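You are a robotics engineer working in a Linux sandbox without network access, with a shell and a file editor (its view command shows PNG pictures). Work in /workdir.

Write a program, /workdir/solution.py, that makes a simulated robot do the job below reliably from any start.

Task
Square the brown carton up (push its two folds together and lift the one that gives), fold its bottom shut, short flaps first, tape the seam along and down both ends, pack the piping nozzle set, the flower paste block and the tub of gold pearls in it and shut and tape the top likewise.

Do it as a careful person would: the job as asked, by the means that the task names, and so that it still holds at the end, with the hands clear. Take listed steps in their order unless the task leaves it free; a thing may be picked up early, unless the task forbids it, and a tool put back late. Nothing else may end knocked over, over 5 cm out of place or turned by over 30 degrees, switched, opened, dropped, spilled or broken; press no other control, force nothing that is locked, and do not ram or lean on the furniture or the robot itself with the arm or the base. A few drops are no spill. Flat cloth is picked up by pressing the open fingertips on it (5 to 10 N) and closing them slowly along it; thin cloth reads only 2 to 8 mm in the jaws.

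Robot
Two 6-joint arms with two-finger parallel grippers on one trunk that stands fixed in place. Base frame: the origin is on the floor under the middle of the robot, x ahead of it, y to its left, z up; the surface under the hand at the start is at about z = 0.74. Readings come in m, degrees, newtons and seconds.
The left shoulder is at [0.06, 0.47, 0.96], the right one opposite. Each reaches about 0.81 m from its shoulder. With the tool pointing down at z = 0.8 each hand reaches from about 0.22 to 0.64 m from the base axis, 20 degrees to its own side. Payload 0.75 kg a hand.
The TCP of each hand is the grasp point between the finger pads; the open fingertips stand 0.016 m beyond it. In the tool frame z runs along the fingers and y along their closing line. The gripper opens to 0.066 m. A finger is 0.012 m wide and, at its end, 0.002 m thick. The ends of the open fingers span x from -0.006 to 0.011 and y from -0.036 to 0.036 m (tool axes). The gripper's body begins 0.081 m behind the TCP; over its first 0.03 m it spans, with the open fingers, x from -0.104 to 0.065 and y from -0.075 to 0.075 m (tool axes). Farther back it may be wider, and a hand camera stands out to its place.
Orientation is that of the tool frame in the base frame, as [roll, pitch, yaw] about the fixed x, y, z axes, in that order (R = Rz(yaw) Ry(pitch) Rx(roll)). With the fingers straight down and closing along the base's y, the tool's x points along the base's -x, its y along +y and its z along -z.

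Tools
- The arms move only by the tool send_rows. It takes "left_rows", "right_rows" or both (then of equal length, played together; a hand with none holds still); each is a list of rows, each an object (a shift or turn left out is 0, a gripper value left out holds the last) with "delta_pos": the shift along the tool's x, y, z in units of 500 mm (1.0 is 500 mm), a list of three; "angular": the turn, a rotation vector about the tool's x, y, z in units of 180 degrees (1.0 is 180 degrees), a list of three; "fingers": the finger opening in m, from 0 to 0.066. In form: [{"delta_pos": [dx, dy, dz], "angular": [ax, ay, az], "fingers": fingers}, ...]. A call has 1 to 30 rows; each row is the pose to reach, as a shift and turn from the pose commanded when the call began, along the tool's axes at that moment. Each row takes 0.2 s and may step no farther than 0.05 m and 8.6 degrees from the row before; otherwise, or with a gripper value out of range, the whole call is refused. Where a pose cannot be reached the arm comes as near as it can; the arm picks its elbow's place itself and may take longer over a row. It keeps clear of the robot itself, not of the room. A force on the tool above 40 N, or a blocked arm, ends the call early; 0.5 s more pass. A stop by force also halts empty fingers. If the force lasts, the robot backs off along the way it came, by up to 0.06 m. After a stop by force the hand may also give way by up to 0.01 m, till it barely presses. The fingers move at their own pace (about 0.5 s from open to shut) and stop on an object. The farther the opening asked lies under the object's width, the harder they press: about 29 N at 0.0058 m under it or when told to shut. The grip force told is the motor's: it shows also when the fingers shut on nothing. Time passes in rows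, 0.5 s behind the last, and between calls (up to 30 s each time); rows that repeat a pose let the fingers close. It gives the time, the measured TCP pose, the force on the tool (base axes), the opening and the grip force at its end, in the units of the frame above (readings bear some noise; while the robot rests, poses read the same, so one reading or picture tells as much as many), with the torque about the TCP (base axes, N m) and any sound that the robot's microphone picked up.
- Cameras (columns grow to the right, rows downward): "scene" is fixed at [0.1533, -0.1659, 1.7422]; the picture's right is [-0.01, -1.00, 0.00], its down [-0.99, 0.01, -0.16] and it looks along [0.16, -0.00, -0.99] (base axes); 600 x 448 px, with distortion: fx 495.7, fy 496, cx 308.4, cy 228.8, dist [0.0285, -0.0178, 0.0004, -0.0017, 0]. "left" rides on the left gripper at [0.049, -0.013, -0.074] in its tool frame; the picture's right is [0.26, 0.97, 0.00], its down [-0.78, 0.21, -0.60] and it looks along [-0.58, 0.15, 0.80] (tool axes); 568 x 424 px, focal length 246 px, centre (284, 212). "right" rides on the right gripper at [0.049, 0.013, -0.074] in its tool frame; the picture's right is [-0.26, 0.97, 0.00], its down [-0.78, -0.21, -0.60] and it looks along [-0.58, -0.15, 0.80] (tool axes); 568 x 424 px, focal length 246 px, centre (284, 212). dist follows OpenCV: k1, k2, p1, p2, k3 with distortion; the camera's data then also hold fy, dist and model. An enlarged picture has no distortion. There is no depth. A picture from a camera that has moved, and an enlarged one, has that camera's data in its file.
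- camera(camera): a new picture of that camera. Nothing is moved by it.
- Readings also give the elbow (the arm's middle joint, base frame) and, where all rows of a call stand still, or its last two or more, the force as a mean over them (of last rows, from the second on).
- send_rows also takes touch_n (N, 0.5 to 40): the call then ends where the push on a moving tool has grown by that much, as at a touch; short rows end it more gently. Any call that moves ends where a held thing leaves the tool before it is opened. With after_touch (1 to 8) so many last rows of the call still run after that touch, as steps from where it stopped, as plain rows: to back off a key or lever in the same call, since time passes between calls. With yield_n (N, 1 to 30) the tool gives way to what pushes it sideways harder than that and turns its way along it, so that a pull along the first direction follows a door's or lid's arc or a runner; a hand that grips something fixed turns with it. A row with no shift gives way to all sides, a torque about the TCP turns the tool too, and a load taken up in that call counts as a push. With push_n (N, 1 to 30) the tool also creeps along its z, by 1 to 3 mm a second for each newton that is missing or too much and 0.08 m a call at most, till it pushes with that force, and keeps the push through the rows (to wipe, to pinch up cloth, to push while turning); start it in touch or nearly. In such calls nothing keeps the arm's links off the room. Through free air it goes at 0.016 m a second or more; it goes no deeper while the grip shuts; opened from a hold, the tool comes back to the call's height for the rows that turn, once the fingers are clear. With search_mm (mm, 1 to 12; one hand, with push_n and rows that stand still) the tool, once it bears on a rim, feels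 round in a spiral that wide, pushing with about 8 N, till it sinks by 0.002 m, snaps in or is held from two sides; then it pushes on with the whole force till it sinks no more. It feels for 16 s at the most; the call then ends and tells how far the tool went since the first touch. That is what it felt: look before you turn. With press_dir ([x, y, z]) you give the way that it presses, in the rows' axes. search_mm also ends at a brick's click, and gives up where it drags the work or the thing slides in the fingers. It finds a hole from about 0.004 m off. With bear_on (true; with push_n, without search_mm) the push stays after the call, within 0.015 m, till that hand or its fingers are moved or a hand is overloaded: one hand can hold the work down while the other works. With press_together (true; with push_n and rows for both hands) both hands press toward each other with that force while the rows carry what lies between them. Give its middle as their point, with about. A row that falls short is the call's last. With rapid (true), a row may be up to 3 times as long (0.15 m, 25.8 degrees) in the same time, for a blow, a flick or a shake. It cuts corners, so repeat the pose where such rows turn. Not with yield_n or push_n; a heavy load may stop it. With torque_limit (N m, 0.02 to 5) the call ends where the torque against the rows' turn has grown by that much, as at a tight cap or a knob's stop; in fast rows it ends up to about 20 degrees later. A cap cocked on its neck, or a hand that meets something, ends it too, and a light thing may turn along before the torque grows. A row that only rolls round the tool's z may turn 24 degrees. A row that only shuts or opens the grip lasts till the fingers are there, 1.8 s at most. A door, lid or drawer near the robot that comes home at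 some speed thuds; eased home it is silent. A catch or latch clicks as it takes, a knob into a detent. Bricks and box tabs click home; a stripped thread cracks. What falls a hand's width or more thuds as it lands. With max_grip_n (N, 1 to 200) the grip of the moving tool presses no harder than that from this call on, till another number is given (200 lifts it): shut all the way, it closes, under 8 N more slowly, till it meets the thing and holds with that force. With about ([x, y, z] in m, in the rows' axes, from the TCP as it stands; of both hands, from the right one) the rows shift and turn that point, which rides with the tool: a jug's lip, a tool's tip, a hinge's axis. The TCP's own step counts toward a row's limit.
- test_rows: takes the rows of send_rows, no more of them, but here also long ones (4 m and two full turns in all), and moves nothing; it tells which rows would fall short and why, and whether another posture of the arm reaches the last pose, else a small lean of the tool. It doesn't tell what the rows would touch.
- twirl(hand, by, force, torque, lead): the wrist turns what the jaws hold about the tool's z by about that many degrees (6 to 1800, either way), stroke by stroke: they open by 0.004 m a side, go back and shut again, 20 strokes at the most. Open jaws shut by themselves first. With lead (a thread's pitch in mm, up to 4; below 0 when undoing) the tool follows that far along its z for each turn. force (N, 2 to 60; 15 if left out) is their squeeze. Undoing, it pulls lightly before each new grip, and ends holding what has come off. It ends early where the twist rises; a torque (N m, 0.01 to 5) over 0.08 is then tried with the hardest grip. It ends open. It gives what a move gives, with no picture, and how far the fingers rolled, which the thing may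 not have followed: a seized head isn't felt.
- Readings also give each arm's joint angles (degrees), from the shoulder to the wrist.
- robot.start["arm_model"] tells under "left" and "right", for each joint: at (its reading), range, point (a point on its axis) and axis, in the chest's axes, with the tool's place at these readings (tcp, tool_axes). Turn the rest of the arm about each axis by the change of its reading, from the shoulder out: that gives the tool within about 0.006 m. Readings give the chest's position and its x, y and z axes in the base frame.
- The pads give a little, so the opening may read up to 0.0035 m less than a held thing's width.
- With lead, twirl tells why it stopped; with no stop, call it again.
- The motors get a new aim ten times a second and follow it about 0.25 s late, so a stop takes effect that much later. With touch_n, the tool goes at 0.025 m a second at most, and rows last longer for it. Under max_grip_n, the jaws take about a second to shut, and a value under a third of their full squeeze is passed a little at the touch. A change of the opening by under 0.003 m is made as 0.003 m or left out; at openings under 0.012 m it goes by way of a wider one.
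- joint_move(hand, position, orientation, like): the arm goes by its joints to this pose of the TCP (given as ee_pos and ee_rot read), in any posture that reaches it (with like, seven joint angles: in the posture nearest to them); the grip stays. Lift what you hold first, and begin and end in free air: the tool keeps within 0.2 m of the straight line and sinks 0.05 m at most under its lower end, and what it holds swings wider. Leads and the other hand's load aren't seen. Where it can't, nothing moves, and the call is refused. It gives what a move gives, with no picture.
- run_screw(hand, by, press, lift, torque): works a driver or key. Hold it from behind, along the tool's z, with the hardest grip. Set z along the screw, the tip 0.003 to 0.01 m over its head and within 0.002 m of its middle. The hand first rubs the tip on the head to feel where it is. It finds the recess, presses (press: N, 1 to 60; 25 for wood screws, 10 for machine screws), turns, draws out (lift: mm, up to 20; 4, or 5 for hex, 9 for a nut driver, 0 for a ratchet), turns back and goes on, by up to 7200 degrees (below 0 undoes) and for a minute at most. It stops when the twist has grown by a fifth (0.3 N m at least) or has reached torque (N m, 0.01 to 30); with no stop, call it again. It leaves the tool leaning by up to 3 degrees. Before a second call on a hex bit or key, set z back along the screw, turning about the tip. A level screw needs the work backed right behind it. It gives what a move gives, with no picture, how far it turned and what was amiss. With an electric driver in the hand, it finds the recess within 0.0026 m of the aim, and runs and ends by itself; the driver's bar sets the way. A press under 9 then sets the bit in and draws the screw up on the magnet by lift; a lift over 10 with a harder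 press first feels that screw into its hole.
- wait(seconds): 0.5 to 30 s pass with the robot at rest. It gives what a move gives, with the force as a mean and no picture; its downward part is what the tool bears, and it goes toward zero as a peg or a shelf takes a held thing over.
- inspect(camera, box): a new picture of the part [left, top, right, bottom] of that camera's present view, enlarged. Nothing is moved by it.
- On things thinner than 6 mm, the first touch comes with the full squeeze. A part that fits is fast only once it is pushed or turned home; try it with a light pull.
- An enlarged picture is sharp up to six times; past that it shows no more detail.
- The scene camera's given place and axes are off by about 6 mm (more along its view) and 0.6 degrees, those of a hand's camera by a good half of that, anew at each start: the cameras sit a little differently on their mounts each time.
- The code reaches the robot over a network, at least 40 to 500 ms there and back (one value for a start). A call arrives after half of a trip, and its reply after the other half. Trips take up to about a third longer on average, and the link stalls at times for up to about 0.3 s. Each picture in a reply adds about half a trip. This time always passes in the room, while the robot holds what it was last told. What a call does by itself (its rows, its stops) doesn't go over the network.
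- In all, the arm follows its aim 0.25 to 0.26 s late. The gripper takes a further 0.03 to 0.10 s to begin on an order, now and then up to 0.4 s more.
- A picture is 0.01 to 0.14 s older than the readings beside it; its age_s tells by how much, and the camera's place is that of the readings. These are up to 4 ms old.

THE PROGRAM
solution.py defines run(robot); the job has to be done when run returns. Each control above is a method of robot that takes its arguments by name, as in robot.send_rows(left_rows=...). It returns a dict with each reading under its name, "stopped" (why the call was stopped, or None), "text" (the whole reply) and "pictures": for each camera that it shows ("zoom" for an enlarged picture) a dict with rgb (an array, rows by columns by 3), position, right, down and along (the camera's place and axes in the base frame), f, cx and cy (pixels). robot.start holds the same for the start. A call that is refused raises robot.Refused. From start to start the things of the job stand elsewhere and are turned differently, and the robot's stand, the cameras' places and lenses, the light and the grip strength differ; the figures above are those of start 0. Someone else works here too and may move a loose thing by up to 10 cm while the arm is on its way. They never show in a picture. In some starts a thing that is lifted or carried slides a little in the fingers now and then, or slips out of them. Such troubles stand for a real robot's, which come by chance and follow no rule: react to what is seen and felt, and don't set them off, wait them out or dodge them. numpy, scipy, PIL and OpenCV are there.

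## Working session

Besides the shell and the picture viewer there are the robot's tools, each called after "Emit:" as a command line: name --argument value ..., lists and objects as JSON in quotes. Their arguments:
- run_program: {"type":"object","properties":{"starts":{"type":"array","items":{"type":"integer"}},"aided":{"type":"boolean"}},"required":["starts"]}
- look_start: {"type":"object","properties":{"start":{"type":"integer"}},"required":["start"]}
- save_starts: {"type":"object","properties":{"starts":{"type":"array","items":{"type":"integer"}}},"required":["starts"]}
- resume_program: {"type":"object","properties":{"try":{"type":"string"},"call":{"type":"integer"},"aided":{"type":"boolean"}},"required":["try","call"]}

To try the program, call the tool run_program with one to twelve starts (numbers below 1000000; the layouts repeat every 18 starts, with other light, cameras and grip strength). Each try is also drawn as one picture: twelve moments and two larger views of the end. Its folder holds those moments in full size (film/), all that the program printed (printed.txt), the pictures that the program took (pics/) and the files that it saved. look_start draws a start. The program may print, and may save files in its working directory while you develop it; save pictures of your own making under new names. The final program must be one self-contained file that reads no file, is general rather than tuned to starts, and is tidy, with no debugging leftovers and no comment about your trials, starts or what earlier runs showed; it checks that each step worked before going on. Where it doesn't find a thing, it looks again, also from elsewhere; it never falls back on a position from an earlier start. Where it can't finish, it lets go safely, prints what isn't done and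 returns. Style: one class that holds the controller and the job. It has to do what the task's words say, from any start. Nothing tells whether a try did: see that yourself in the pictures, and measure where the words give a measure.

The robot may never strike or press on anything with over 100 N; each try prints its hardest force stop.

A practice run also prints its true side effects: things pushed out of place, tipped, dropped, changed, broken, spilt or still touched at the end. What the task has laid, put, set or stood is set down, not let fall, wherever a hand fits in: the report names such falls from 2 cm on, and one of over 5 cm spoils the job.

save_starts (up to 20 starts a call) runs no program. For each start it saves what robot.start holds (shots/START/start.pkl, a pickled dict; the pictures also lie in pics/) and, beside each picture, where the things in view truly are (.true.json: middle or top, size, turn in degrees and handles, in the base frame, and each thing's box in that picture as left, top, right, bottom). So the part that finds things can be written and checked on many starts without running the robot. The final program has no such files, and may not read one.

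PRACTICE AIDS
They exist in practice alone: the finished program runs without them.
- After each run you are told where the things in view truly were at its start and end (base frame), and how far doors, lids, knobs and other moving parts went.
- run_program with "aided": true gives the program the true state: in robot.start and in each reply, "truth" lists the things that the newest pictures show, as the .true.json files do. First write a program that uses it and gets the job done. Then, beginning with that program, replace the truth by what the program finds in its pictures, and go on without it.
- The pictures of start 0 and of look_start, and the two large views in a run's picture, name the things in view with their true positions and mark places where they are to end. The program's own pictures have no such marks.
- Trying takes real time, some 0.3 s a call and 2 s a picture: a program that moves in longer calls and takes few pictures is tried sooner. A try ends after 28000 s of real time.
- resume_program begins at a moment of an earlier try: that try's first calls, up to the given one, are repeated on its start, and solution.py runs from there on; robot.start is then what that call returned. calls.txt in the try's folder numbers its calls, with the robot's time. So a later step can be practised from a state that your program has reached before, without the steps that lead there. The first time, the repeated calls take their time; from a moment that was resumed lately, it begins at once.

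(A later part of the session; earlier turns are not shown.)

```bash
cd /workdir && cat src/a_geom.py src/b_things.py src/c_ctrl.py
```

```text
"""Square up a flat carton, tape its bottom, pack three things into it and tape its top."""
from collections import namedtuple
from itertools import product

import cv2
import numpy as np
from scipy.optimize import least_squares
from scipy.spatial.transform import Rotation

X, Y, Z = np.eye(3)
ZERO = np.zeros(3)
HANDS = ("left", "right")
SIDE = {"left": 1, "right": -1}
TABLE = 0.74


# ---------------------------------------------------------------- geometry

def vec(*values):
    return np.array(values, float)


def unit(a):
    return np.asarray(a, float) / np.linalg.norm(a)


def level(a):
    """The horizontal part of a vector."""
    return a * vec(1, 1, 0)


def sind(degrees):
    return np.sin(np.radians(degrees))


def cosd(degrees):
    return np.cos(np.radians(degrees))


def tand(degrees):
    return np.tan(np.radians(degrees))


def heading(degrees):
    return vec(cosd(degrees), sind(degrees), 0)


def bearing(a):
    return np.degrees(np.arctan2(a[1], a[0]))


def wrap(degrees, period=360):
    return (degrees + period / 2) % period - period / 2


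def spin(axis, degrees):
    return Rotation.from_rotvec(np.radians(degrees) * unit(axis)).as_matrix()


def turn_between(a, b):
    """Rotation vector, in the axes of a, that turns orientation a into b."""
    return Rotation.from_matrix(a.T @ b).as_rotvec()


def axes(z, x):
    """The orientation with this z axis and its x axis as near to x as can be."""
    z = unit(z)
    x = unit(x - z * (x @ z))
    return np.column_stack([x, np.cross(z, x), z])


# ---------------------------------------------------------------- the arms

UPPER_ARM, ELBOW_OFFSET, FOREARM, HAND = 0.30594, np.radians(11.31), 0.3, 0.1997
STIFFNESS = vec(70, 265, 227, 40, 37, 8)                # N m / rad
FRICTION = np.radians([0.1, 0.65, 0.4, 0.25, 0.2, 0.2])  # how far a joint trails its command
SAG = np.radians([0, 0.8, 0.25, 0, 0, 0])               # how far it hangs beyond it
TIP = vec(0.0025, 0, 0.016)                             # the fingertips, in tool axes
OPEN = 0.066

# A wanted state of a hand: TCP, orientation, opening, the force it exerts and where (tool axes).
Goal = namedtuple("Goal", "p R fingers force at", defaults=(None, ZERO, TIP))


def tip_goal(point, R, fingers=None, force=ZERO, at=TIP):
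    """The goal that puts a point of the hand, the middle of the fingertips unless told, at this place."""
    return Goal(point - R @ at, R, fingers, force, at)


def leaning(towards, degrees, x):
    """Fingers down, the wrist leaning this way; the tool's x axis (the camera's side) as near to x as can be."""
    return axes(-Z * cosd(degrees) - unit(towards) * sind(degrees), x)


def shifted(goal, by):
    return goal._replace(p=goal.p + by)


def about_y(a):
    return np.array([[np.cos(a), 0, np.sin(a)], [0, 1, 0], [-np.sin(a), 0, np.cos(a)]])


def about_z(a):
    return np.array([[np.cos(a), -np.sin(a), 0], [np.sin(a), np.cos(a), 0], [0, 0, 1]])


def shoulder(hand):
    return vec(0.06, 0.47 * SIDE[hand], 0.96)


def forward(hand, q):
    """TCP, orientation, and a point on and the axis of each joint."""
    m, base = -SIDE[hand], shoulder(hand)
    waist = about_z(m * q[0])
    elbow = base + waist @ about_y(q[1] + ELBOW_OFFSET)[:, 2] * UPPER_ARM
    fore = waist @ about_y(q[1] + q[2])
    wrist = elbow + fore[:, 2] * FOREARM
    rolled = fore @ about_z(m * q[3])
    bent = rolled @ about_y(q[4])
    R = bent @ about_z(m * q[5])
    points = np.array([base, base, elbow, wrist, wrist, wrist])
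    joint_axes = np.array([m * Z, waist[:, 1], waist[:, 1], m * fore[:, 2], rolled[:, 1], m * bent[:, 2]])
    return wrist + R[:, 2] * HAND, R, points, joint_axes


def jacobian(hand, q):
    p, _, points, joint_axes = forward(hand, q)
    return np.vstack([np.cross(joint_axes, p - points).T, joint_axes.T])


def stretch(hand, p, R):
    """Distance from shoulder to wrist at this pose."""
    return np.linalg.norm(p - R[:, 2] * HAND - shoulder(hand))


def inverse(hand, p, R, near=None):
    """Joint angles for a pose: those nearest to `near`, else those with the wrist bent down."""
    m, w = -SIDE[hand], p - R[:, 2] * HAND - shoulder(hand)
    d = min(np.linalg.norm(w), UPPER_ARM + FOREARM - 0.002)
    waist, slope = m * np.arctan2(w[1], w[0]), np.arctan2(np.hypot(w[0], w[1]), w[2])
    upper = slope - np.arccos((UPPER_ARM ** 2 + d * d - FOREARM ** 2) / (2 * UPPER_ARM * d)) - ELBOW_OFFSET
    fore = slope + np.arccos((FOREARM ** 2 + d * d - UPPER_ARM ** 2) / (2 * FOREARM * d))
    M = (about_z(m * waist) @ about_y(fore)).T @ R
    both = [vec(waist, upper, fore - upper, m * np.arctan2(s * M[1, 2], s * M[0, 2]),
                s * np.arccos(np.clip(M[2, 2], -1, 1)), m * np.arctan2(s * M[2, 1], -s * M[2, 0])) for s in (1, -1)]
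    if near is None:
        return both[0]
    for q in both:
        q[[3, 5]] += 2 * np.pi * np.round((near - q)[[3, 5]] / (2 * np.pi))
    return min(both, key=lambda q: np.abs(q - near).sum())



# Points on the gripper's rail, housing, camera and open fingers, in tool axes.
BODY = np.array([(x, y, -0.079) for x in (-0.025, 0.025) for y in np.linspace(-0.075, 0.075, 7)]
                + [(x, m * y, z) for m in (-1, 1) for x, y, z in (
                    (-0.065, 0.022, -0.09), (-0.104, 0.022, -0.09), (-0.121, 0.022, -0.12), (0.065, 0.026, -0.062),
                    (-0.03, 0.06, -0.045), (0.02, 0.06, -0.045), (0, 0.047, -0.02), (0, 0.036, 0.016))])
BASE_EDGE = vec(0.174, 0.86)                            # x and z of the upper front edge of the robot's base


def base_gap(goal):
    """How far the gripper is from the robot's base."""
    return np.linalg.norm(np.maximum((goal.p + BODY @ goal.R.T)[:, ::2] - BASE_EDGE, 0), axis=1).min()


def workable(hand, goal, gap=0.015, reach=0.55):
    """Whether the arm gets to this pose in a good posture and clear of the base."""
    q = np.degrees(inverse(hand, goal.p, goal.R))
    return stretch(hand, goal.p, goal.R) < reach and base_gap(goal) > gap and 14 < q[4] < 120 and max(abs(q[[3, 5]])) < 163


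def outward(hand, point):
    """The horizontal direction from the shoulder to a point."""
    return unit(level(point - shoulder(hand)))


def looking_at(hand, point, azimuth, tilt, roll, distance=0.27):
    """A pose from which the hand's camera sees the point; the angles are taken from the arm's own direction."""
    m = SIDE[hand]
    way = spin(Z, m * azimuth) @ outward(hand, point)
    R = leaning(-way, tilt, -way) @ spin(Z, m * roll)
    p = point - R @ (distance * vec(-0.58, 0.15 * m, 0.8) + vec(0.049, -0.013 * m, -0.074))
    p[2] = max(p[2], point[2] + 0.175)
    while stretch(hand, p, R) > 0.53:
        p = p - 0.01 * outward(hand, p - R[:, 2] * HAND)
    while base_gap(Goal(p, R)) < 0.045:
        p = p + 0.005 * (X + Z)
    return Goal(p, R)


REST = {"left": Goal(vec(0.27, 0.50, 1.08), axes(-Z, -X)), "right": Goal(vec(0.22, -0.62, 1.12), axes(-Z, vec(-1, 0.8, 0)))}

# ---------------------------------------------------------------- the things

HALF_LENGTH, HALF_WIDTH, CARD = 0.105, 0.075, 0.0035    # the carton, inside
SHORT_HINGE, LONG_HINGE, FLAP = 0.047, 0.051, 0.075     # hinges above its middle, length of the flaps
SLOT = 0.002                                            # a flap is shorter than its wall at each side
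ON_FLAPS, ON_BOTTOM = TABLE + 0.126, TABLE + 0.0545     # height of its middle


FRONT, LEFT, BACK, RIGHT = range(4)                     # walls and flaps, by where they stand


class Carton(namedtuple("Carton", "centre u flaps shear", defaults=((0, 0, 0, 0), 90.0))):
    """A standing carton: u runs along its seam to the left, v across it to the back; its upper flaps' angles."""

    @property
    def v(self):
        return np.cross(self.u, Z)

    def at(self, along, across, up):
        return self.centre + along * self.u + across * self.v + up * Z

    def hinge(self, flap):
        """The middle of an upper flap's hinge, and the outward normal of its wall."""
        slant = sind(self.shear) * self.v - cosd(self.shear) * self.u
        side = 1 if flap in (LEFT, BACK) else -1
        if flap in (FRONT, BACK):
            return self.centre + side * HALF_WIDTH * slant + LONG_HINGE * Z, side * self.v
        return self.centre + side * HALF_LENGTH * self.u + SHORT_HINGE * Z, side * np.cross(Z, slant)

    def on_flap(self, flap, angle, radius, along=0.0, off=CARD / 2):
        """A point on an upper flap at this angle: so far from its hinge, along it and off its inner face."""
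        hinge, out = self.hinge(flap)
        sideways = self.u if flap in (FRONT, BACK) else np.cross(out, Z) * np.sign(out @ self.u)
        return hinge + along * sideways + radius * (Z * cosd(angle) - out * sind(angle)) + off * (out * cosd(angle) + Z * sind(angle))

    def folded(self, flap, angle):
        return self._replace(flaps=tuple(angle if k == flap else a for k, a in enumerate(self.flaps)))

    def blocks(self):
        lower = (0 if self.centre[2] > ON_BOTTOM + 0.03 else 90,) * 4
        return [b @ np.array([self.u, self.v, Z]) + self.centre for b in carton_blocks(self.shear, lower, self.flaps)]


def carton_blocks(shear=90.0, bottom=(0, 0, 0, 0), top=(0, 0, 0, 0)):
    """Walls and flaps (front, left, back, right; flaps in degrees from open) in the carton's own axes:
    x along the front wall to the left, y from it to the back wall, z from bottom to top."""
    slant = vec(-cosd(shear), sind(shear), 0)
    corner, blocks = -HALF_LENGTH * X - HALF_WIDTH * slant, []
    for i, (way, length, hinge) in enumerate([(X, 2 * HALF_LENGTH, LONG_HINGE), (slant, 2 * HALF_WIDTH, SHORT_HINGE),
                                              (-X, 2 * HALF_LENGTH, LONG_HINGE), (-slant, 2 * HALF_WIDTH, SHORT_HINGE)]):
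        out = np.cross(way, Z)
        blocks.append(block(corner - hinge * Z, length * way, 2 * hinge * Z, CARD * out))
        for end, angle in ((-Z, bottom[i]), (Z, top[i])):
            blocks.append(block(corner + hinge * end + SLOT * way, (length - 2 * SLOT) * way,
                                FLAP * (end * cosd(angle) - out * sind(angle)), CARD * (out * cosd(angle) + end * sind(angle))))
        corner = corner + length * way
    return blocks


def lying_shape(x):
    """The carton on its front wall; x: that wall's middle (x, y), the bearing of its length, the shear."""
    u = heading(x[2])
    R = np.column_stack([u, Z, np.cross(u, Z)])
    middle = vec(x[0], x[1], TABLE + CARD) + R @ vec(-cosd(x[3]), sind(x[3]), 0) * HALF_WIDTH
    return [b @ R.T + middle for b in carton_blocks(x[3])]


def flat_shape(x):
    return lying_shape(np.r_[x[:3], 2.0])



NOZZLES, PASTE, TUB = "piping nozzle set", "flower paste block", "tub of gold pearls"
ITEMS = {NOZZLES: (0.09, 0.052, 0.04, 1.0), PASTE: (0.085, 0.05, 0.034, 2.0), TUB: (0.048, 0.048, 0.064, 0.8)}  # size, weight
Item = namedtuple("Item", "centre along")

# The tape gun, in its own axes: x from the handle to the nose, z out of its upper side as it lies.
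GUN_WEIGHT, GUN_LEVEL = 5.5, TABLE + 0.029
ROLL, ROLLER, GUN_MASS, GUN_GRIP = vec(0.037, 0.009, 0), vec(0.142, -0.053, 0), vec(0.03, 0, 0), vec(-0.045, -0.017, -0.003)


def gun_grasp(gun, slant):
    """The hand on the handle of the gun as it lies at (x, y, bearing); the fingers slant towards its nose."""
    R = spin(Z, gun[2])
    return Goal(vec(*gun[:2], GUN_LEVEL) + R @ GUN_GRIP, R @ axes(vec(sind(slant), 0, -cosd(slant)), X))

class Setback(Exception):
    """A step did not come out as it should."""


class CartonJob:
    def __init__(self, robot):
        self.robot = robot
        self.now = robot.start
        self.errors = {"scene": np.zeros(6), "left": np.zeros(12), "right": np.zeros(12)}
        self.scene = view_of(robot.start["pictures"]["scene"]) if "scene" in robot.start.get("pictures", {}) else None
        self.sent = {h: self.read_pose(h) for h in HANDS}   # the pose last commanded
        self.want = {h: Goal(*self.pose(h)) for h in HANDS}  # the state last aimed at
        self.model = {h: self.joints(h) for h in HANDS}     # its joint angles
        self.drag = {h: np.zeros(6) for h in HANDS}         # which way each joint last moved
        self.trim = {h: np.zeros(6) for h in HANDS}
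        self.load = {h: (0.0, ZERO) for h in HANDS}         # weight carried and its centre (tool axes)
        self.heard = ""
        self.slack = set()                                  # hands whose push a stop has undone

    # ------------------------------------------------------------ controller

    def call(self, name, **arguments):
        reply = getattr(self.robot, name)(**arguments)
        if "left_ee_pos" in reply:
            self.now = reply
            self.heard += str(reply.get("heard") or "")
        return reply

    def read_pose(self, hand):
        return vec(*self.now[hand + "_ee_pos"]), Rotation.from_euler("xyz", self.now[hand + "_ee_rot"], degrees=True).as_matrix()

    def read_joints(self, hand):
        return np.radians(np.delete(self.now[hand + "_joint angles"], 2))

    def joints(self, hand):
        return self.read_joints(hand) + self.errors[hand][:6]

    def pose(self, hand):
        return forward(hand, self.joints(hand))[:2]

    def tip(self, hand):
        """Where the point of the hand is that its goal refers to."""
        p, R = self.pose(hand)
        return p + R @ self.want[hand].at

    def opening(self, hand):
        return self.now[hand + "_opening"]

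    def command(self, hand, goal, q, drag):
        """The pose to ask for so that the soft arm comes to rest at the goal and exerts its force."""
        weight, centre = self.load[hand]
        wrench = np.r_[goal.force + weight * Z, np.cross(goal.R @ goal.at, goal.force) + np.cross(goal.R @ centre, weight * Z)]
        give = jacobian(hand, q).T @ wrench / STIFFNESS
        return forward(hand, q + give + FRICTION * drag - SAG + self.trim[hand] - self.errors[hand][:6])[:2]

    def plan(self, paths, step, turn, by_joints):
        """Cuts the hands' paths into rows of equal number: (leg, {hand: (goal, joints)})."""
        here = {h: (self.want[h], self.model[h]) for h in paths}
        rows = []
        for leg in range(max(map(len, paths.values()))):
            ends = {h: path[min(leg, len(path) - 1)] for h, path in paths.items()}
            ways, count = {}, 1
            for h, end in ends.items():
                start, q = here[h]
                ways[h] = (start, q, turn_between(start.R, end.R), inverse(h, end.p, end.R))
                count = max(count, np.linalg.norm(end.p - start.p) / step, np.degrees(np.linalg.norm(ways[h][2])) / turn,
                            np.linalg.norm(end.force - start.force) / 2.5,
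                            np.degrees(np.abs(ways[h][3] - q).max()) / turn if by_joints else 0)
            count = int(np.ceil(count - 1e-6))
            for k in np.arange(1, count + 1) / count:
                for h, end in ends.items():
                    start, q0, rotation, q1 = ways[h]
                    if by_joints:
                        q = q0 + (q1 - q0) * k
                        p, R = forward(h, q)[:2]
                    else:
                        p, R = start.p + (end.p - start.p) * k, start.R @ Rotation.from_rotvec(rotation * k).as_matrix()
                        q = inverse(h, p, R, here[h][1])
                    here[h] = (end._replace(p=p, R=R, force=start.force + (end.force - start.force) * k), q)
                rows.append((leg, dict(here)))
        return rows

    def play(self, rows, options):
        """Sends planned rows. Returns the leg on which the robot stopped and why, or None."""
        hands, last, queue = list(rows[0][1]), dict(self.sent), []
        for leg, row in rows:
            aims = {}
            for h, (goal, q) in row.items():
                self.drag[h] = np.clip(self.drag[h] + (q - self.model[h]) / 0.004, -1, 1)
                self.want[h], self.model[h] = goal, q
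                aims[h] = self.command(h, goal, q, self.drag[h])
            turns = {h: turn_between(last[h][1], aims[h][1]) for h in hands}
            parts = int(max(max(np.linalg.norm(aims[h][0] - last[h][0]) / 0.0495,
                                np.degrees(np.linalg.norm(turns[h])) / 8.5) for h in hands)) + 1
            for k in np.arange(1, parts + 1) / parts:
                queue.append((leg, {h: (last[h][0] + (aims[h][0] - last[h][0]) * k,
                                        last[h][1] @ Rotation.from_rotvec(turns[h] * k).as_matrix(),
                                        row[h][0].fingers) for h in hands}))
            last.update(aims)
        self.slack -= set(hands)
        for first in range(0, len(queue), 30):
            batch, arguments = queue[first:first + 30], dict(options)
            for h in hands:
                p0, R0 = self.sent[h]
                arguments[h + "_rows"] = [
                    {"delta_pos": (R0.T @ (p - p0) / 0.5).tolist(), "angular": (turn_between(R0, R) / np.pi).tolist(),
                     **({} if fingers is None else {"fingers": float(fingers)})} for p, R, fingers in (r[h] for _, r in batch)]
                self.sent[h] = batch[-1][1][h][:2]
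            why = self.call("send_rows", **arguments)["stopped"]
            if why:
                leg = min(batch, key=lambda r: sum(np.linalg.norm(r[1][h][0] - self.read_pose(h)[0]) for h in hands))[0]
                self.take_stop(hands)
                return leg, why
        return None

    def take_stop(self, moving):
        """After a stop the robot holds both hands where they are."""
        for h in HANDS:
            self.sent[h] = self.read_pose(h)
            if h in moving:
                self.want[h], self.model[h] = Goal(*self.pose(h), at=self.want[h].at), self.joints(h)
            else:
                self.slack.add(h)

    def move(self, left=None, right=None, step=0.03, turn=7.5, rest=0, by_joints=False, firm=False, **options):
        """Leads one or both hands through goals; if firm, also on after a jolt. Returns why it was stopped, or None."""
        paths = {h: [g] if isinstance(g, Goal) else list(g) for h, g in zip(HANDS, (left, right)) if g is not None}
        for _ in range(4):
            paths.update({h: [self.want[h]._replace(fingers=None)] for h in self.slack if h not in paths})
            rows = self.plan(paths, step, turn, by_joints)
            stop = self.play(rows + rows[-1:] * rest, options)
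            if stop is None:
                return None
            leg, why = stop
            if not ("left the tool" in why and not any(self.load[h][0] for h in paths) or firm and "limit" in why):
                break
            paths = {h: path[min(leg, len(path) - 1):] for h, path in paths.items()}
        return why

    def go(self, left=None, right=None, **how):
        """A move that must not be stopped."""
        why = self.move(left, right, **how)
        if why:
            raise Setback(why.split(";")[0])

    def go_through(self, stations, **how):
        """Leads the hands through stations, each a goal by hand."""
        self.go(**{h: [s[h] for s in stations] for h in stations[0]}, **how)

    def note(self, *what):
        pass

    def grip(self, hand, fingers, **options):
        self.move(**{hand: self.want[hand]._replace(fingers=fingers)}, rest=3, **options)
        return self.opening(hand)

    def settle(self, *hands, within=0.002):
        """Takes out what is left of the error of hands that stand in free air."""
        off = [h for h in hands if np.linalg.norm(self.pose(h)[0] - self.want[h].p) > within]
        for h in off:
            self.trim[h] = np.clip(self.trim[h] + self.model[h] - self.joints(h), -0.02, 0.02)
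            self.model[h] = self.joints(h)
        if off:
            self.move(**{h: self.want[h] for h in off}, rest=1)

    def wake(self):
        """Takes both hands out of the view, and ties the commanded poses to known ones."""
        for h, (p, R, *_) in REST.items():
            q = inverse(h, p, R)
            self.call("joint_move", hand=h, position=p.tolist(), like=np.insert(np.degrees(q), 2, 0).tolist(),
                      orientation=Rotation.from_matrix(R).as_euler("xyz", degrees=True).tolist())
            self.sent[h], self.want[h], self.model[h] = (p, R), REST[h], q

    def rest(self, *hands):
        self.go(**{h: REST[h] for h in hands}, by_joints=True)

    def back_off(self, *hands):
        """Opens the hands and takes them straight up and away."""
        for h in hands:
            self.load[h] = (0.0, ZERO)
        self.move(**{h: Goal(*self.pose(h), OPEN) for h in hands}, rest=3)
        self.move(**{h: Goal(self.want[h].p + max(0.0, 1.0 - self.want[h].p[2]) * Z, self.want[h].R) for h in hands}, step=0.02)
        self.move(**{h: REST[h] for h in hands}, by_joints=True)

    def attempt(self, step, *arguments, tries=3, hands=HANDS):
        """Does a step, and begins it anew if it goes wrong."""
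        for left_over in reversed(range(tries)):
            try:
                return step(*arguments)
            except Setback as setback:
                print(f"{step.__name__}: {setback}")
                if not left_over:
                    raise
                self.back_off(*hands)

    def snap(self, camera):
        """A new picture, with the camera where the robot believes it to be."""
        return view_of(self.call("camera", camera=camera)["pictures"][camera])

    def snap_close(self, point, radius):
        """An enlarged picture of the scene round a point."""
        height, width = self.scene.rgb.shape[:2]
        half = np.minimum(self.scene.f[0] * radius / np.linalg.norm(point - self.scene.p) * vec(4 / 3, 1), vec(width, height) / 2 - 1)
        middle = np.clip(project(self.scene, point), half, vec(width, height) - 1 - half)
        box = np.round(np.r_[middle - half, middle + half]).astype(int).tolist()
        return view_of(self.call("inspect", camera="scene", box=box)["pictures"]["zoom"])

    def look(self, camera="scene", point=None, radius=0.2):
        """A new picture, with the camera where it truly is."""
        view = self.snap(camera) if point is None else self.snap_close(point, radius)
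        if camera != "scene":
            return true_view(view, camera, self.read_joints(camera), self.errors[camera])
        return blanked(true_view(view, camera, None, self.errors[camera]), [s for h in HANDS for s in arm_solids(h, self.joints(h))])
```

```bash
cd /workdir && cat src/h_tape.py x/g5.py tools/dev2.py tools/mk2.py
```

```text
    # ------------------------------------------------------------ the tape

    def take_handle(self, gun, slant):
        hold = gun_grasp(gun, slant)
        self.go(right=Goal(hold.p + 0.1 * Z, hold.R, 0.05), by_joints=True)
        self.go(right=shifted(hold, 0.045 * Z), rest=1)
        self.settle("right")
        self.go(right=hold, step=0.015)
        if not 0.017 < self.grip("right", 0.0) < 0.027:
            raise Setback("the tape gun's handle is not in the jaws")
        return hold

    def leave_handle(self):
        self.load["right"] = (0.0, ZERO)
        self.grip("right", 0.05)
        self.go(right=Goal(self.want["right"].p + 0.13 * Z, self.want["right"].R))

    def take_gun(self, gun):
        """Lifts the gun. Returns its place and axes in the tool's."""
        hold, R = self.take_handle(gun, 35), spin(Z, gun[2])
        held = hold.R.T @ (vec(*gun[:2], GUN_LEVEL) - hold.p), hold.R.T @ R
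        self.load["right"] = (GUN_WEIGHT, held[0] + held[1] @ GUN_MASS)
        self.go(right=[shifted(hold, 0.08 * Z), shifted(hold, 0.26 * Z)], step=0.02)
        return held

    def put_gun(self, gun, held):
        R = spin(Z, gun[2]) @ held[1].T
        down = Goal(vec(*gun[:2], GUN_LEVEL) - R @ held[0], R)
        self.go(right=shifted(down, 0.24 * Z), by_joints=True)
        self.go(right=shifted(down, 0.03 * Z), step=0.02)
        self.go(right=[down, down._replace(force=-GUN_WEIGHT * Z, at=self.load["right"][1])], step=0.008, rest=1)
        self.want["right"] = down
        self.leave_handle()

    def bear(self, hand, goal, most=0.012):
        """Presses with the goal's force. Returns how far beyond the goal the surface was found."""
        way, beyond = unit(goal.force), 0.0
        for _ in range(3):
            self.go(**{hand: shifted(goal, beyond * way)}, step=0.006, rest=1)
            found = np.clip((self.pose(hand)[0] - goal.p) @ way, -most, most)
            if abs(found - beyond) < 0.002:
                break
            beyond = found
        return beyond

    def hold_down(self, box, beside):
        """The left hand's press on the shut flaps: astride the seam, or beside it on the back flap."""
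        if beside:
            return tip_goal(box.at(0.05, 0.056, 0.0545), axes(-Z - box.v * tand(38) - box.u * tand(20), box.u), 0.0, -14 * Z)
        return tip_goal(box.at(0.05, 0, 0.0545), axes(-Z - box.u * tand(30), box.u), OPEN, -14 * Z)

    def run_tape(self, box, held):
        """Rolls tape up the right wall, along the seam and down the left wall, and cuts it there."""
        def roller(along, up, tilt, push=0.0, press=0.0):
            nose, back = box.u * sind(tilt) - Z * cosd(tilt), -box.u * cosd(tilt) - Z * sind(tilt)
            R = np.column_stack([nose, back, np.cross(nose, back)]) @ held[1].T
            return tip_goal(box.at(along, 0, up), R, None, push * box.u - press * Z, held[0] + held[1] @ ROLLER)

        wall, top = HALF_LENGTH + CARD + 0.012, LONG_HINGE + CARD + 0.012
        self.go(right=roller(-0.16, 0.05, 30), by_joints=True, turn=6)
        self.go(right=roller(-wall - 0.015, -0.005, 36), step=0.015, rest=1)
        self.settle("right")
        self.gunshow("near", box, held, True)
        first = -wall + self.bear("right", roller(-wall, -0.005, 36, 5.5))
        self.gunshow("wall %.0f" % (first * 1e3), box, held)
        self.go(right=roller(first, top, 36, 5.5), step=0.007)
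        self.gunshow("up", box, held)
        self.go(right=[roller(first + 0.004, top + 0.018, 36, 1), roller(-0.1, top + 0.008, 27)], step=0.008)
        top -= self.bear("right", roller(-0.098, top, 25, 0, 8))
        self.gunshow("top %.0f" % (top * 1e3), box, held)
        self.go(right=[roller(-0.07, top, 15, 2, 9), roller(-0.04, top, 10, 2, 9), roller(-0.04, top, 10, 0, 9)], step=0.008)
        beside = self.hold_down(box, True)
        self.go(left=[Goal(self.want["left"].p + 0.02 * Z, self.want["left"].R), shifted(beside._replace(force=ZERO), 0.025 * Z)], step=0.02)
        self.go(left=beside, step=0.01)
        self.gunshow("mid", box, held)
        self.go(right=[roller(along, top, tilt, 2, 8.5) for along, tilt in zip(np.linspace(-0.03, 0.095, 7), np.linspace(5, -45, 7))], step=0.009)
        self.gunshow("end", box, held)
        self.go(right=[roller(0.108, top, -50, 1, 6), roller(wall + 0.006, top - 0.004, -54, 1, 2), roller(wall + 0.012, 0.05, -57),
                       roller(wall + 0.008, 0.04, -58)], step=0.007)
        last = wall - self.bear("right", roller(wall, 0.04, -58, -5.5))
        self.gunshow("last %.0f" % (last * 1e3), box, held)
        self.go(right=roller(last, -0.003, -58, -5.5), step=0.007)
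        self.gunshow("down", box, held, True)
        self.heard = ""
        for tilt in (-44, -36, -28):
            self.go(right=roller(last, -0.003, tilt, -5), turn=3)
            if "snap" in self.heard:
                break
        self.gunshow("cut", box, held)
        self.go(right=[roller(0.15, 0.0, -30), roller(0.16, 0.1, -25), roller(0.05, 0.16, -15), roller(-0.1, 0.16, 5)], step=0.022)
def run(robot):
    b=Dev(robot,STATE); box=b.find_carton(Carton(vec(.34,-.036,ON_FLAPS),U(55),(90,)*4)); b.pic(); gun=b.tgun()
    b.go(left=b.hold_down(box,False)._replace(p=b.pose('left')[0]),step=0.01)
    b.go(right=looking_at('right',vec(*gun[:2],0.77),0,10,150),by_joints=True,rest=1); b.pic('right'); b.zoom(vec(*gun[:2],0.77),0.17)
    spot=vec(max(gun[0],0.42),gun[1],bearing(outward('right',vec(max(gun[0],0.42),gun[1],0)))+22); spot[2]=min(spot[2],gun[2]+20)
    b.take_handle(gun,12); b.go(right=gun_grasp(spot,12),step=0.012); b.leave_handle(); b.pic('right'); b.pic(); gun=spot if b.dry else b.tgun(); print(spot,gun)
    held=b.take_gun(gun); b.gunshow('lift',box,held); b.mark('i')
    b.run_tape(box,held); b.put_gun(gun,held); b.pic(); print(b.tgun())
    b.go(left=[Goal(b.want['left'].p+0.03*Z,b.want['left'].R),Goal(b.want['left'].p+0.08*Z+0.03*box.v,b.want['left'].R)]); b.stand_by('left',box)
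    box=b.find_carton(box); b.mark('j')
    b.go(left=looking_at('left',box.at(0.1,0,0.03),0,45,0),by_joints=True); b.pic('left')

import pickle, sys
np.set_printoptions(precision=4,suppress=True,linewidth=220)
def mm(a): return np.round(np.asarray(a)*1e3).astype(int)
class Dev(CartonJob):
    last=None
    def __init__(s,robot,state=None):
        Dev.last=s
        s.truth={}; s.seen=[]; s.n=0; s.log=[]; s.dry=robot.__class__.__name__=='F'
        super().__init__(robot)
        if state: s.__dict__.update({k:v for k,v in state.items() if k not in('dry',)}); s.want={h:Goal(*g) for h,g in s.want.items()}; s.revive()
        s.eat(robot.start)
    def revive(s):
        for k,v in list(s.__dict__.items()):
            if isinstance(v,dict) and '__nt' in v: s.__dict__[k]=globals()[v['__nt']](*v['v'])
    def eat(s,r):
        for t in r.get('truth',[]) or []: s.truth[t['name'].replace('brown carton ','')]=t
        if r.get('pictures'): s.seen=[t['name'].replace('brown carton ','') for t in r.get('truth',[]) or []]
    def call(s,name,**kw):
        r=super().call(name,**kw); s.n+=1; s.eat(r)
        if 'left_ee_pos' in r and name not in('camera','inspect'):
            s.log.append((s.n,name,dict(s.sent),{k:v for k,v in r.items() if k not in('pictures','text','truth')},{h:tuple(g) for h,g in s.want.items()},{h:d.copy() for h,d in s.drag.items()}))
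            extra=[l for l in r['text'].split('\n') if l and not l.startswith(('stops so far','stopped','clock','left_','right_','chest','left joints allow','right joints allow'))]
            if extra: print('  !!',s.n,str(extra)[:150])
            if r['stopped']: print('  STOP',s.n,r['stopped'][11:70])
        elif name in('camera','inspect'): s.log.append((s.n,name,kw,r.get('truth'),{k:v for k,v in s.now.items() if k not in('pictures','text','truth')}))
        return r
    def mark(s,name):
        d={k:({'__nt':type(v).__name__,'v':tuple(v)} if hasattr(v,'_fields') else v) for k,v in s.__dict__.items() if k not in('robot','now','log','scene')}; d['scene']={'__nt':'View','v':tuple(s.scene._replace(rgb=np.zeros(s.scene.rgb.shape[:2]+(0,),np.uint8)))}; d['want']={h:tuple(g) for h,g in s.want.items()}
        pickle.dump(d,open(f'state_{name}.pkl','wb')); print('MARK',name,s.n,'t%.0f'%s.now['clock']); s.dump()
    def dump(s): pickle.dump(s.log,open('log.pkl','wb'))
    def rep(s,*hs):
        for h in hs:
            p,R=s.pose(h); g=s.want[h]
            print(f"{s.n} {h[0].upper()} p{mm(p)} e{mm(p-g.p)} a{np.round(np.degrees(R@turn_between(g.R,R)))} F{np.round(s.now[h+'_contact_force']).astype(int)} o{s.opening(h)*1e3:.1f} q{np.round(np.degrees(s.joints(h))).astype(int)}")
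    def note(s,what,*hs):
        if s.verbose: print(s.n,what,*[f"{h[0].upper()}e{mm(s.pose(h)[0]-s.want[h].p)}o{s.opening(h)*1e3:.0f}" for h in hs])
    verbose=True
    def show(s,w,span):
        s.pic(); t=s.truth.get('brown carton',{'centre':[0,0,0]}); print(s.n,w,'sh',s.shear(),'t',t.get('tilt'),'y',t.get('yaw'),'c',mm(t['centre']),s.flapstr(),'d',mm(span-np.linalg.norm(s.tip('left')-s.tip('right'))) if span else '',*[f"{h[0].upper()}e{mm(s.pose(h)[0]-s.want[h].p)}" for h in HANDS])
    def trace(s,angle,r,d,lead):
        if s.verbose: print(f'{angle:.0f}/r{r*1e3:.0f}/d{d*1e3:.0f}/l{np.linalg.norm(lead)*1e3:.0f}',end=' ')
    def tcarton(s,guess):
        C,u,a,w,th=s.boxf(); u=unit(level(u)); return Carton(C,u*np.sign(u@guess.u),guess.flaps,th)
    def find_carton(s,guess):
        if s.dry: return guess
        b=CartonJob.find_carton(s,guess)
        try: t=s.tcarton(guess); print(s.n,'box',mm(b.centre[:2]),'g%.0f'%(bearing(b.u)-90),'err',mm(b.centre-t.centre),'%.1f'%wrap(bearing(b.u)-bearing(t.u)),'sh%.0f/%.0f'%(b.shear,t.shear),np.round(b.flaps).astype(int),'s%.2f'%s.share,s.flapstr())
        except Exception as e: print(s.n,'box',mm(b.centre[:2]),'no truth')
        return b
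    def find_lying(s,guess):
        if s.dry: return guess
        x=CartonJob.find_lying(s,guess); print(s.n,'lying',np.round(x*[1e3,1e3,1,1]),'err',np.round((x-np.r_[s.tflat(),s.shear()])*[1e3,1e3,1,1]),'s%.2f'%s.share); return x
    def tgun(s):
        t=s.truth['red tape gun']; return np.r_[t['centre'][:2],t['yaw']]
    def tgunpose(s,R0):
        t=s.truth['red tape gun']; c=vec(*t['centre']); h=vec(*t['handles'][0])
        def res(w):
            Rg=Rotation.from_rotvec(w).as_matrix()@R0; x=Rg[:,0]; a=np.radians(t['yaw'])
            return np.r_[(c+Rg@vec(-0.094,-0.017,0)-h)/0.0005,(np.degrees(np.arccos(Rg[2,2]))-t['tilt'])/0.4,(x[0]*np.sin(a)-x[1]*np.cos(a))/0.008,w/0.08]
        w=least_squares(res,np.zeros(3)).x; return c,Rotation.from_rotvec(w).as_matrix()@R0,w
    def gunshow(s,what,box,held,cam=False):
        if s.dry or not s.verbose: return
        s.pic('right'); p,R=s.pose('right'); M=np.array([box.u,box.v,Z]); c,Rg,w=s.tgunpose(R@held[1]); g=s.want['right']
        try: t=s.tcarton(box); tc=mm(M@(t.centre-box.centre)),round(wrap(bearing(t.u)-bearing(box.u)))
        except Exception: t,tc=box,''
        print(s.n,what,'want',mm(M@(g.p+g.R@g.at-box.centre)),'read',mm(M@(s.tip('right')-box.centre)),'true',mm(np.array([t.u,t.v,Z])@(c+Rg@ROLLER-t.centre)),'th%.0f'%np.degrees(np.arctan2(Rg[:,0]@box.u,-Rg[2,0])),'dw',np.round(np.degrees(Rg.T@w)),'o%.1f'%(s.opening('right')*1e3),'box',*tc)
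    def flapstr(s):
        return ' '.join(''.join(w[0] for w in k.split()[:2]).upper()+'%.0f'%s.truth[k]['now'] for k in sorted(s.seen) if 'flap' in k and abs(s.truth[k]['now'])>2.5)
    def check_pinch(s,h):
        if not s.dry: CartonJob.check_pinch(s,h)
    def find_item(s,name):
        s.pic()
        t=s.truth[name]; return Item(vec(*t['centre']),None if name==TUB else heading(t['yaw']))
    def tflat(s):
        if s.dry and 'brown carton' not in s.truth:
            t=s.truth['inside']; u=heading(t['yaw']+180); return np.r_[(vec(*t['top'])+0.045*np.cross(u,Z))[:2],bearing(u)]
        t=s.truth['brown carton']; return np.r_[t['centre'][:2],wrap(t['yaw']+180)]
    def shear(s):
        T=s.truth; return next((T[k]['now'] if k!='back wall' else 180-T[k]['now'] for k in('left wall','right wall','back wall') if k in s.seen),-1)
    def pic(s,cam='scene',box=None):
        if box is None: return s.call('camera',camera=cam)['pictures'][cam]
        return s.call('inspect',camera=cam,box=[int(b) for b in box])['pictures']['zoom']
    def zoom(s,p,half=0.2):
        if not hasattr(s,'cam0'): s.cam0={k:v for k,v in (s.robot.start.get('pictures',{}).get('scene') or s.pic()).items() if k!='rgb'}
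        c=s.cam0; d=np.array(p)-c['position']; z=d@c['along']; u=c['f']*(d@c['right'])/z+c['cx']; v=c['f']*(d@c['down'])/z+c['cy']; w=c['f']*half/z
        return s.pic('scene',[max(0,u-w*4/3),max(0,v-w),min(599,u+w*4/3),min(447,v+w)])
    def tr(s,items=False):
        o=[]
        for k in s.seen:
            t=s.truth[k]
            if 'now' in t and (abs(t['now'])<0.5 or k in('back wall','right wall') and 'left wall' in s.seen): continue
            if 'now' in t: o.append(''.join(w[0] for w in k.split()).upper().rstrip('F')+f"={t['now']:.0f}" if 'flap' in k else f"{k[0].upper()}W={t['now']:.0f}")
            elif k in('brown carton','red tape gun') or items and k in ITEMN: o.append(f"{k[-3:]}{mm(t['centre'])}y{t['yaw']:.0f}t{t['tilt']:.0f}")
        print('   T',' '.join(sorted(o)))
    def boxf(s):
        T={k:s.truth[k] for k in s.seen}
        a=-unit(sum(vec(*T[k]['axis']) for k in T if k.endswith('wall')))
        u=unit(sum(g*vec(*T[k]['axis']) for k,g in(('front bottom flap',1),('back bottom flap',-1),('front top flap',-1),('back top flap',1)) if k in T))
        u=unit(u-a*(u@a)); w=np.cross(a,u)
        th=T['left wall']['now'] if 'left wall' in T else T['right wall']['now'] if 'right wall' in T else 180-T['back wall']['now']
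        return vec(*T['brown carton']['centre'])+0.00175*w+0.075*(-cosd(th)*u+sind(th)*w),u,a,w,th
    def tbox(s,guess):
        s.pic(); s.tr()
        if s.dry: return guess
        C,u=s.boxf()[:2]; u=unit(level(u)); return Carton(C,u*np.sign(u@guess.u))
ITEMN=('piping nozzle set','flower paste block','tub of gold pearls')
def U(g): return heading(g+90)
import sys,base64,glob
# mk2.py exp.py [state.pkl]
src=''.join(open(f).read() for f in sorted(glob.glob('/workdir/src/[a-y]_*.py')))+open('/workdir/tools/dev2.py').read()
st='None'
if len(sys.argv)>2: st='pickle.loads(__import__("base64").b64decode(%r))'%base64.b64encode(open(sys.argv[2],'rb').read())
src+='\nSTATE='+st+'\n'+open(sys.argv[1]).read()
src+='''
_run=run
def run(robot):
    try: _run(robot)
    except Exception as e:
        if robot.__class__.__name__=='F': raise
        import traceback; print('FAIL',repr(e)[:150],[f'{f.name}:{f.lineno}' for f in traceback.extract_tb(e.__traceback__)[1:]])
    finally:
        if Dev.last: Dev.last.dump()
'''
open('/workdir/solution.py','w').write(src)
```

Emit:
resume_program --try "051_start10" --call 244 --aided true

```text
start 10: the program ran to its end; ended at 655 s after 66 calls; force stops 0; side effects: none; picture: runs/052_start10/film.png
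truly, at the start (base frame, m): brown carton middle [0.352, -0.018, 0.742], turned -100.0 degrees; piping nozzle set middle [0.284, 0.248, 0.76], turned 39.0 degrees; brown carton inside top [0.308, -0.01, 0.818], turned -100.0 degrees; flower paste block middle [0.398, 0.242, 0.757], turned -127.0 degrees; tub of gold pearls middle [0.494, 0.216, 0.772], turned -70.0 degrees; brown carton left wall middle [0.357, 0.012, 0.748], turned to 2.0 degrees (shut 90.0, open 0.0); brown carton left bottom flap middle [0.274, 0.027, 0.748], turned to 0.0 degrees (shut 90.0, open 0.0); brown carton left top flap middle [0.441, -0.004, 0.748], turned to 0.0 degrees (shut 90.0, open 0.0); brown carton front bottom flap middle [0.264, -0.001, 0.742], turned to 0.0 degrees (shut 90.0, open 0.0); brown carton front top flap middle [0.439, -0.034, 0.742], turned to 0.0 degrees (shut 90.0, open 0.0); brown carton back wall middle [0.324, -0.165, 0.751], turned to 178.0 degrees (shut 90.0, open 0.0); brown carton back bottom flap middle [0.237, -0.149, 0.751], turned to 0.0 degrees (shut 90.0, open 0.0); brown carton back top flap middle [0.412, -0.181, 0.751], turned to 0.0 degrees (shut 90.0, open 0.0); carton leaflet middle [0.708, -0.068, 0.873], turned -92.0 degrees; red tape gun middle [0.389, -0.362, 0.769], turned 20.0 degrees
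truly, at the end (base frame, m): brown carton middle [0.27, -0.062, 0.866], turned -27.0 degrees; piping nozzle set middle [0.438, 0.342, 0.76], turned 91.0 degrees; brown carton inside top [0.304, 0.006, 0.911], turned -27.0 degrees; flower paste block middle [0.518, 0.343, 0.757], turned -89.0 degrees; tub of gold pearls middle [0.505, 0.251, 0.772], turned -70.0 degrees; red tape gun middle [0.427, -0.354, 0.769], turned 40.0 degrees; brown carton left bottom flap middle [0.242, 0.039, 0.913], turned to 90.0 degrees (shut 90.0, open 0.0); brown carton left wall middle [0.207, 0.055, 0.866], turned to 91.4 degrees (shut 90.0, open 0.0); brown carton back bottom flap middle [0.318, 0.042, 0.917], turned to 90.3 degrees (shut 90.0, open 0.0); brown carton back wall middle [0.335, 0.077, 0.866], turned to 88.6 degrees (shut 90.0, open 0.0); brown carton front bottom flap middle [0.287, -0.028, 0.917], turned to 90.2 degrees (shut 90.0, open 0.0); brown carton left top flap middle [0.207, 0.055, 0.782], turned to -0.0 degrees (shut 90.0, open 0.0); brown carton right wall middle [0.398, -0.041, 0.866], turned to 91.4 degrees (shut 90.0, open 0.0); brown carton right bottom flap middle [0.363, -0.025, 0.912], turned to 91.8 degrees (shut 90.0, open 0.0); brown carton right top flap middle [0.398, -0.041, 0.782], turned to 0.0 degrees (shut 90.0, open 0.0); brown carton front top flap middle [0.27, -0.062, 0.778], turned to 1.0 degrees (shut 90.0, open 0.0)
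truly, parts that move: brown carton left wall turns from 90 (shut) to 0 (open) degrees: 2 at the start, 2 to 93.9 on the way, 91.4 at the end; brown carton left bottom flap turns from 90 (shut) to 0 (open) degrees: 0 at the start, 0 to 132.6 on the way, 90 at the end; brown carton left top flap turns from 90 (shut) to 0 (open) degrees: 0 at the start, 0 to 0 on the way, -0 at the end; brown carton front bottom flap turns from 90 (shut) to 0 (open) degrees: 0 at the start, -0.7 to 90.4 on the way, 90.2 at the end; brown carton front top flap turns from 90 (shut) to 0 (open) degrees: 0 at the start, 0 to 4.4 on the way, 1 at the end; brown carton back wall turns from 90 (shut) to 0 (open) degrees: 178 at the start, 86.1 to 178 on the way, 88.6 at the end; brown carton back bottom flap turns from 90 (shut) to 0 (open) degrees: 0 at the start, -6.6 to 90.4 on the way, 90.3 at the end; brown carton back top flap turns from 90 (shut) to 0 (open) degrees: 0 at the start, -0.9 to 8.1 on the way, 0.5 at the end
245 box [340 -36] g55 err [3 5 0] 0.6 sh89/89 [90 90 90 90] s0.86 BB89 FB89 FT3 LB90 RB92
[ 0.42   -0.362  38.6992] [ 0.417 -0.359 40.   ]
269 lift want [-256 -258  148] read [-257 -259  151] true [-339  -93  165] th-90 dw [ 0.  1. -0.] o21.8 box [ 0 -4  0] -1
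MARK i 269 t578
273 near want [-136    0   -5] read [-134   -3   -7] true [-133   -4  -14] th36 dw [0. 1. 0.] o21.8 box [ 0 -4  0] -1
275 wall -120 want [-121    0   -5] read [-116   -2   -3] true [-119   -1  -15] th36 dw [1. 1. 2.] o21.8 box [ 0 -4  0] -1
  !! 276 ['heard: rip, rip']
277 up want [-121    0   66] read [-112   -3   67] true [-111   -3   59] th37 dw [2. 1. 1.] o22.1 box [ 1 -5  0] -1
  !! 280 ['heard: snap']
281 top 55 want [-98   0  54] read [-118  -12   25] true [-123  -12   15] th18 dw [1. 1. 1.] o21.8 box [ 0 -4  0] -1
285 mid want [-40   0  54] read [-66 -13  29] true [-123  -45   18] th3 dw [3. 1. 2.] o21.8 box [55 11  0] 8
288 end want [95  0 54] read [110  -1  43] true [ 13 -21  62] th-54 dw [-7. -1. 11.] o25.3 box [55 11  0] 8
  !! 289 ['heard: rip']
  !! 290 ['heard: rip']
292 last 108 want [108   0  40] read [65  0 63] true [ -7 -12  62] th-66 dw [-0.  2.  0.] o21.8 box [55 11  0] 8
  !! 293 ['heard: rip']
294 down want [109   0  -3] read [56  2 51] true [-22 -10  62] th-75 dw [1. 3. 4.] o22.7 box [55 11  0] 8
  !! 295 ['heard: rip']
  !! 297 ['heard: rip']
298 cut want [109   0  -3] read [39 14 52] true [-54 -11  62] th-52 dw [-2. -0.  8.] o24.0 box [55 11  0] 8
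  !! 299 ['heard: snap, rip, snap']
[ 0.427 -0.354 40.   ]
308 box [305  12] g64 err [2 5 0] 0.4 sh92/91 [90 90 90 90] s1.03 BB90 FB90 LB90 RB92
MARK j 308 t652
```

View /workdir/runs/052_start10/film.png

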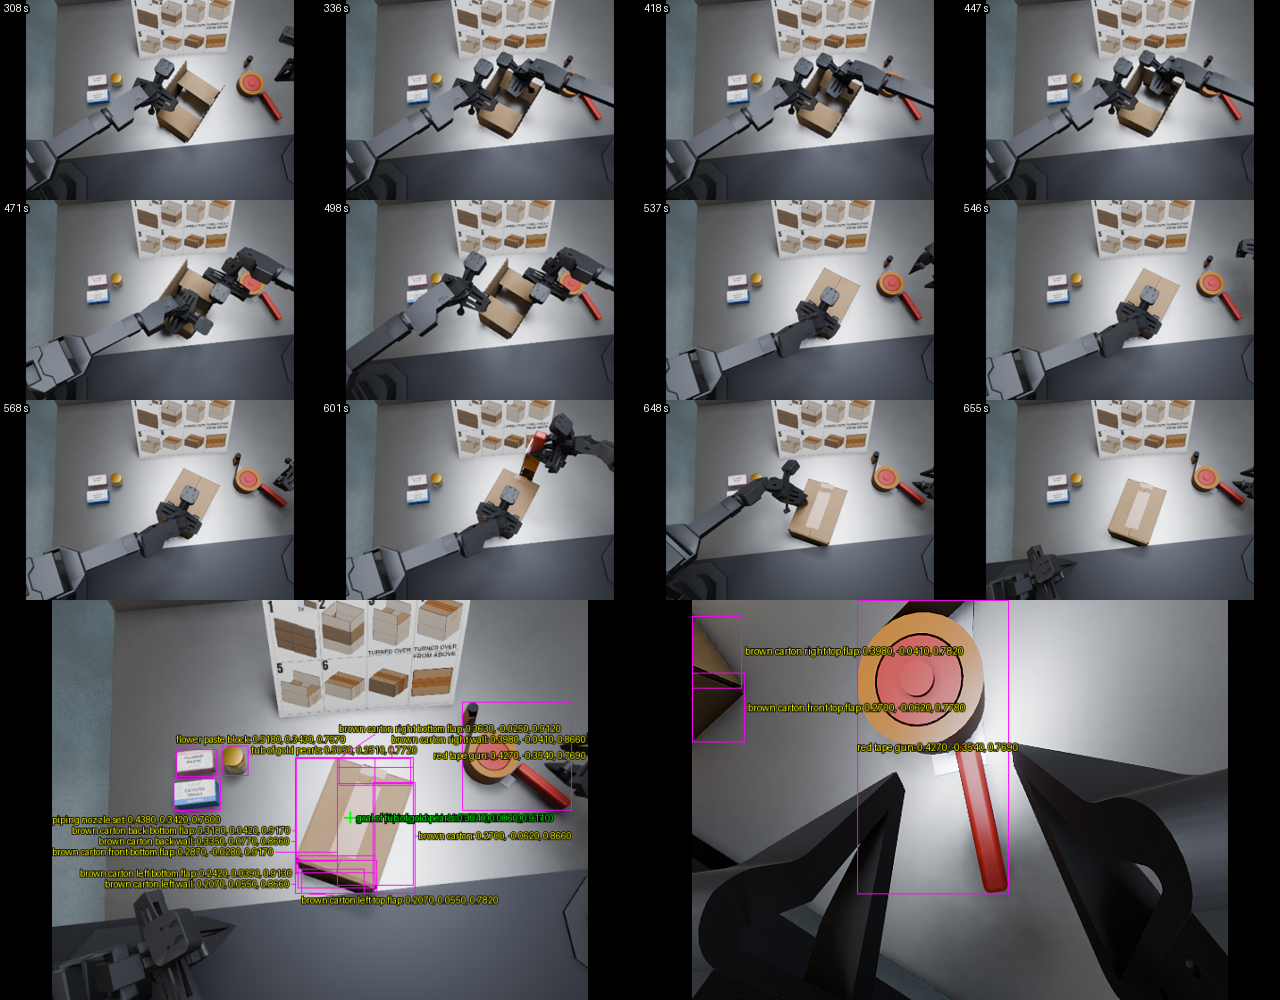

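```bash
cd /workdir && ls runs/052_start10/pics | tail -40; python3 tools/lg2.py 052_start10 276 286 r; cat tools/lg2.py; cat tools/mont.py
```

```text
290_zoom.json
290_zoom.png
291_scene.json
291_scene.png
294_right.json
294_right.png
295_scene.json
295_scene.png
296_zoom.json
296_zoom.png
306_right.json
306_right.png
307_scene.json
307_scene.png
314_right.json
314_right.png
318_right.json
318_right.png
320_right.json
320_right.png
322_right.json
322_right.png
326_right.json
326_right.png
331_right.json
331_right.png
334_right.json
334_right.png
338_right.json
338_right.png
340_right.json
340_right.png
344_right.json
344_right.png
352_scene.json
352_scene.png
355_zoom.json
355_zoom.png
357_left.json
357_left.png
276 t592  | p[ 552 -180 1058] e[-3  2 -5] a[1 2 1] F[ 6 -3 -7] o22.1 g32 q[ 14  24  77  65  63 -45] 
278 t594  | p[ 524 -158 1088] e[ 4 -1 -2] a[0 0 0] F[11  4 -4] o22.1 g33 q[ 20  16  82  57  54 -45] 
279 t596  | p[ 517 -158 1068] e[  3  -4 -19] a[-4 -4  3] F[ 7  3 -4] o21.8 g33 q[ 21  15  85  54  52 -51] 
280 t597  | p[ 515 -158 1056] e[  1  -5 -19] a[-4 -4  3] F[ 2  1 -1] o21.8 g33 q[ 21  15  87  56  50 -53] 
282 t601  | p[ 448 -113 1078] e[ 17 -18 -21] a[-7 -6  3] F[ 9  2 -4] o23.4 g33 q[ 36   4  96  34  34 -42] 
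283 t604  | p[ 435 -100 1078] e[  4  -5 -20] a[-5 -3  3] F[ 7  3 -6] o21.8 g33 q[ 38   4  96  34  34 -38] 
284 t606  | p[ 435 -101 1079] e[  5  -6 -20] a[-5 -3  3] F[ 6  2 -5] o21.8 g33 q[ 38   4  96  34  34 -39] 
286 t612  | p[ 226   47 1093] e[ 49 -36  15] a[ 6 10  2] F[ 0 -7  2] o25.3 g33 q[ 87  12  88 -60  51  40] 
exec(open('/workdir/tools/env2.py').read())
run,a,b=sys.argv[1],int(sys.argv[2]),int(sys.argv[3]); hs=[h for h in HANDS if len(sys.argv)<5 or h[0] in sys.argv[4]]
st=sorted(glob.glob(f'/workdir/runs/{run}/state_*.pkl')); E=pickle.load(open(st[0],'rb'))['errors'] if st else {h:np.zeros(12) for h in HANDS}
for l in loadlog(run):
    if a<=l[0]<=b and l[1] not in('camera','inspect'):
        o=''
        for h in hs:
            q=np.radians(np.delete(l[3][h+'_joint angles'],2))+E[h][:6]; p,R=forward(h,q)[:2]; g=l[4][h]
            o+=f" | p{mm(p)} e{mm(p-g[0])} a{np.round(np.degrees(R@turn_between(g[1],R))).astype(int)} F{np.round(l[3][h+'_contact_force']).astype(int)} o{l[3][h+'_opening']*1e3:.1f} g{l[3][h+'_finger_force']:.0f} q{np.round(np.degrees(q)).astype(int)}"
        print(l[0],'t%.0f'%l[3]['clock'],o,(l[3]['stopped'] or '')[:40])
import sys
from PIL import Image, ImageDraw
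out=sys.argv[1]; n=int(sys.argv[2]); sc=float(sys.argv[3]); fs=sys.argv[4:]
ims=[Image.open(f).convert('RGB') for f in fs]
ims=[i.resize((int(i.width*sc),int(i.height*sc)),Image.LANCZOS) for i in ims]
w=max(i.width for i in ims);h=max(i.height for i in ims)
M=Image.new('RGB',(w*n,h*((len(ims)+n-1)//n)))
for k,i in enumerate(ims):
    ImageDraw.Draw(i).text((3,3),fs[k].split('/')[-1],fill=(255,255,0))
    M.paste(i,(w*(k%n),h*(k//n)))
M.save(out)
```

```bash
cd /workdir && P=runs/052_start10/pics; python3 tools/mont.py out/m.png 3 0.75 $P/355_zoom.png $P/294_right.png $P/306_right.png $P/318_right.png $P/320_right.png $P/322_right.png $P/326_right.png $P/334_right.png $P/357_left.png
```

```text
(no output)
```

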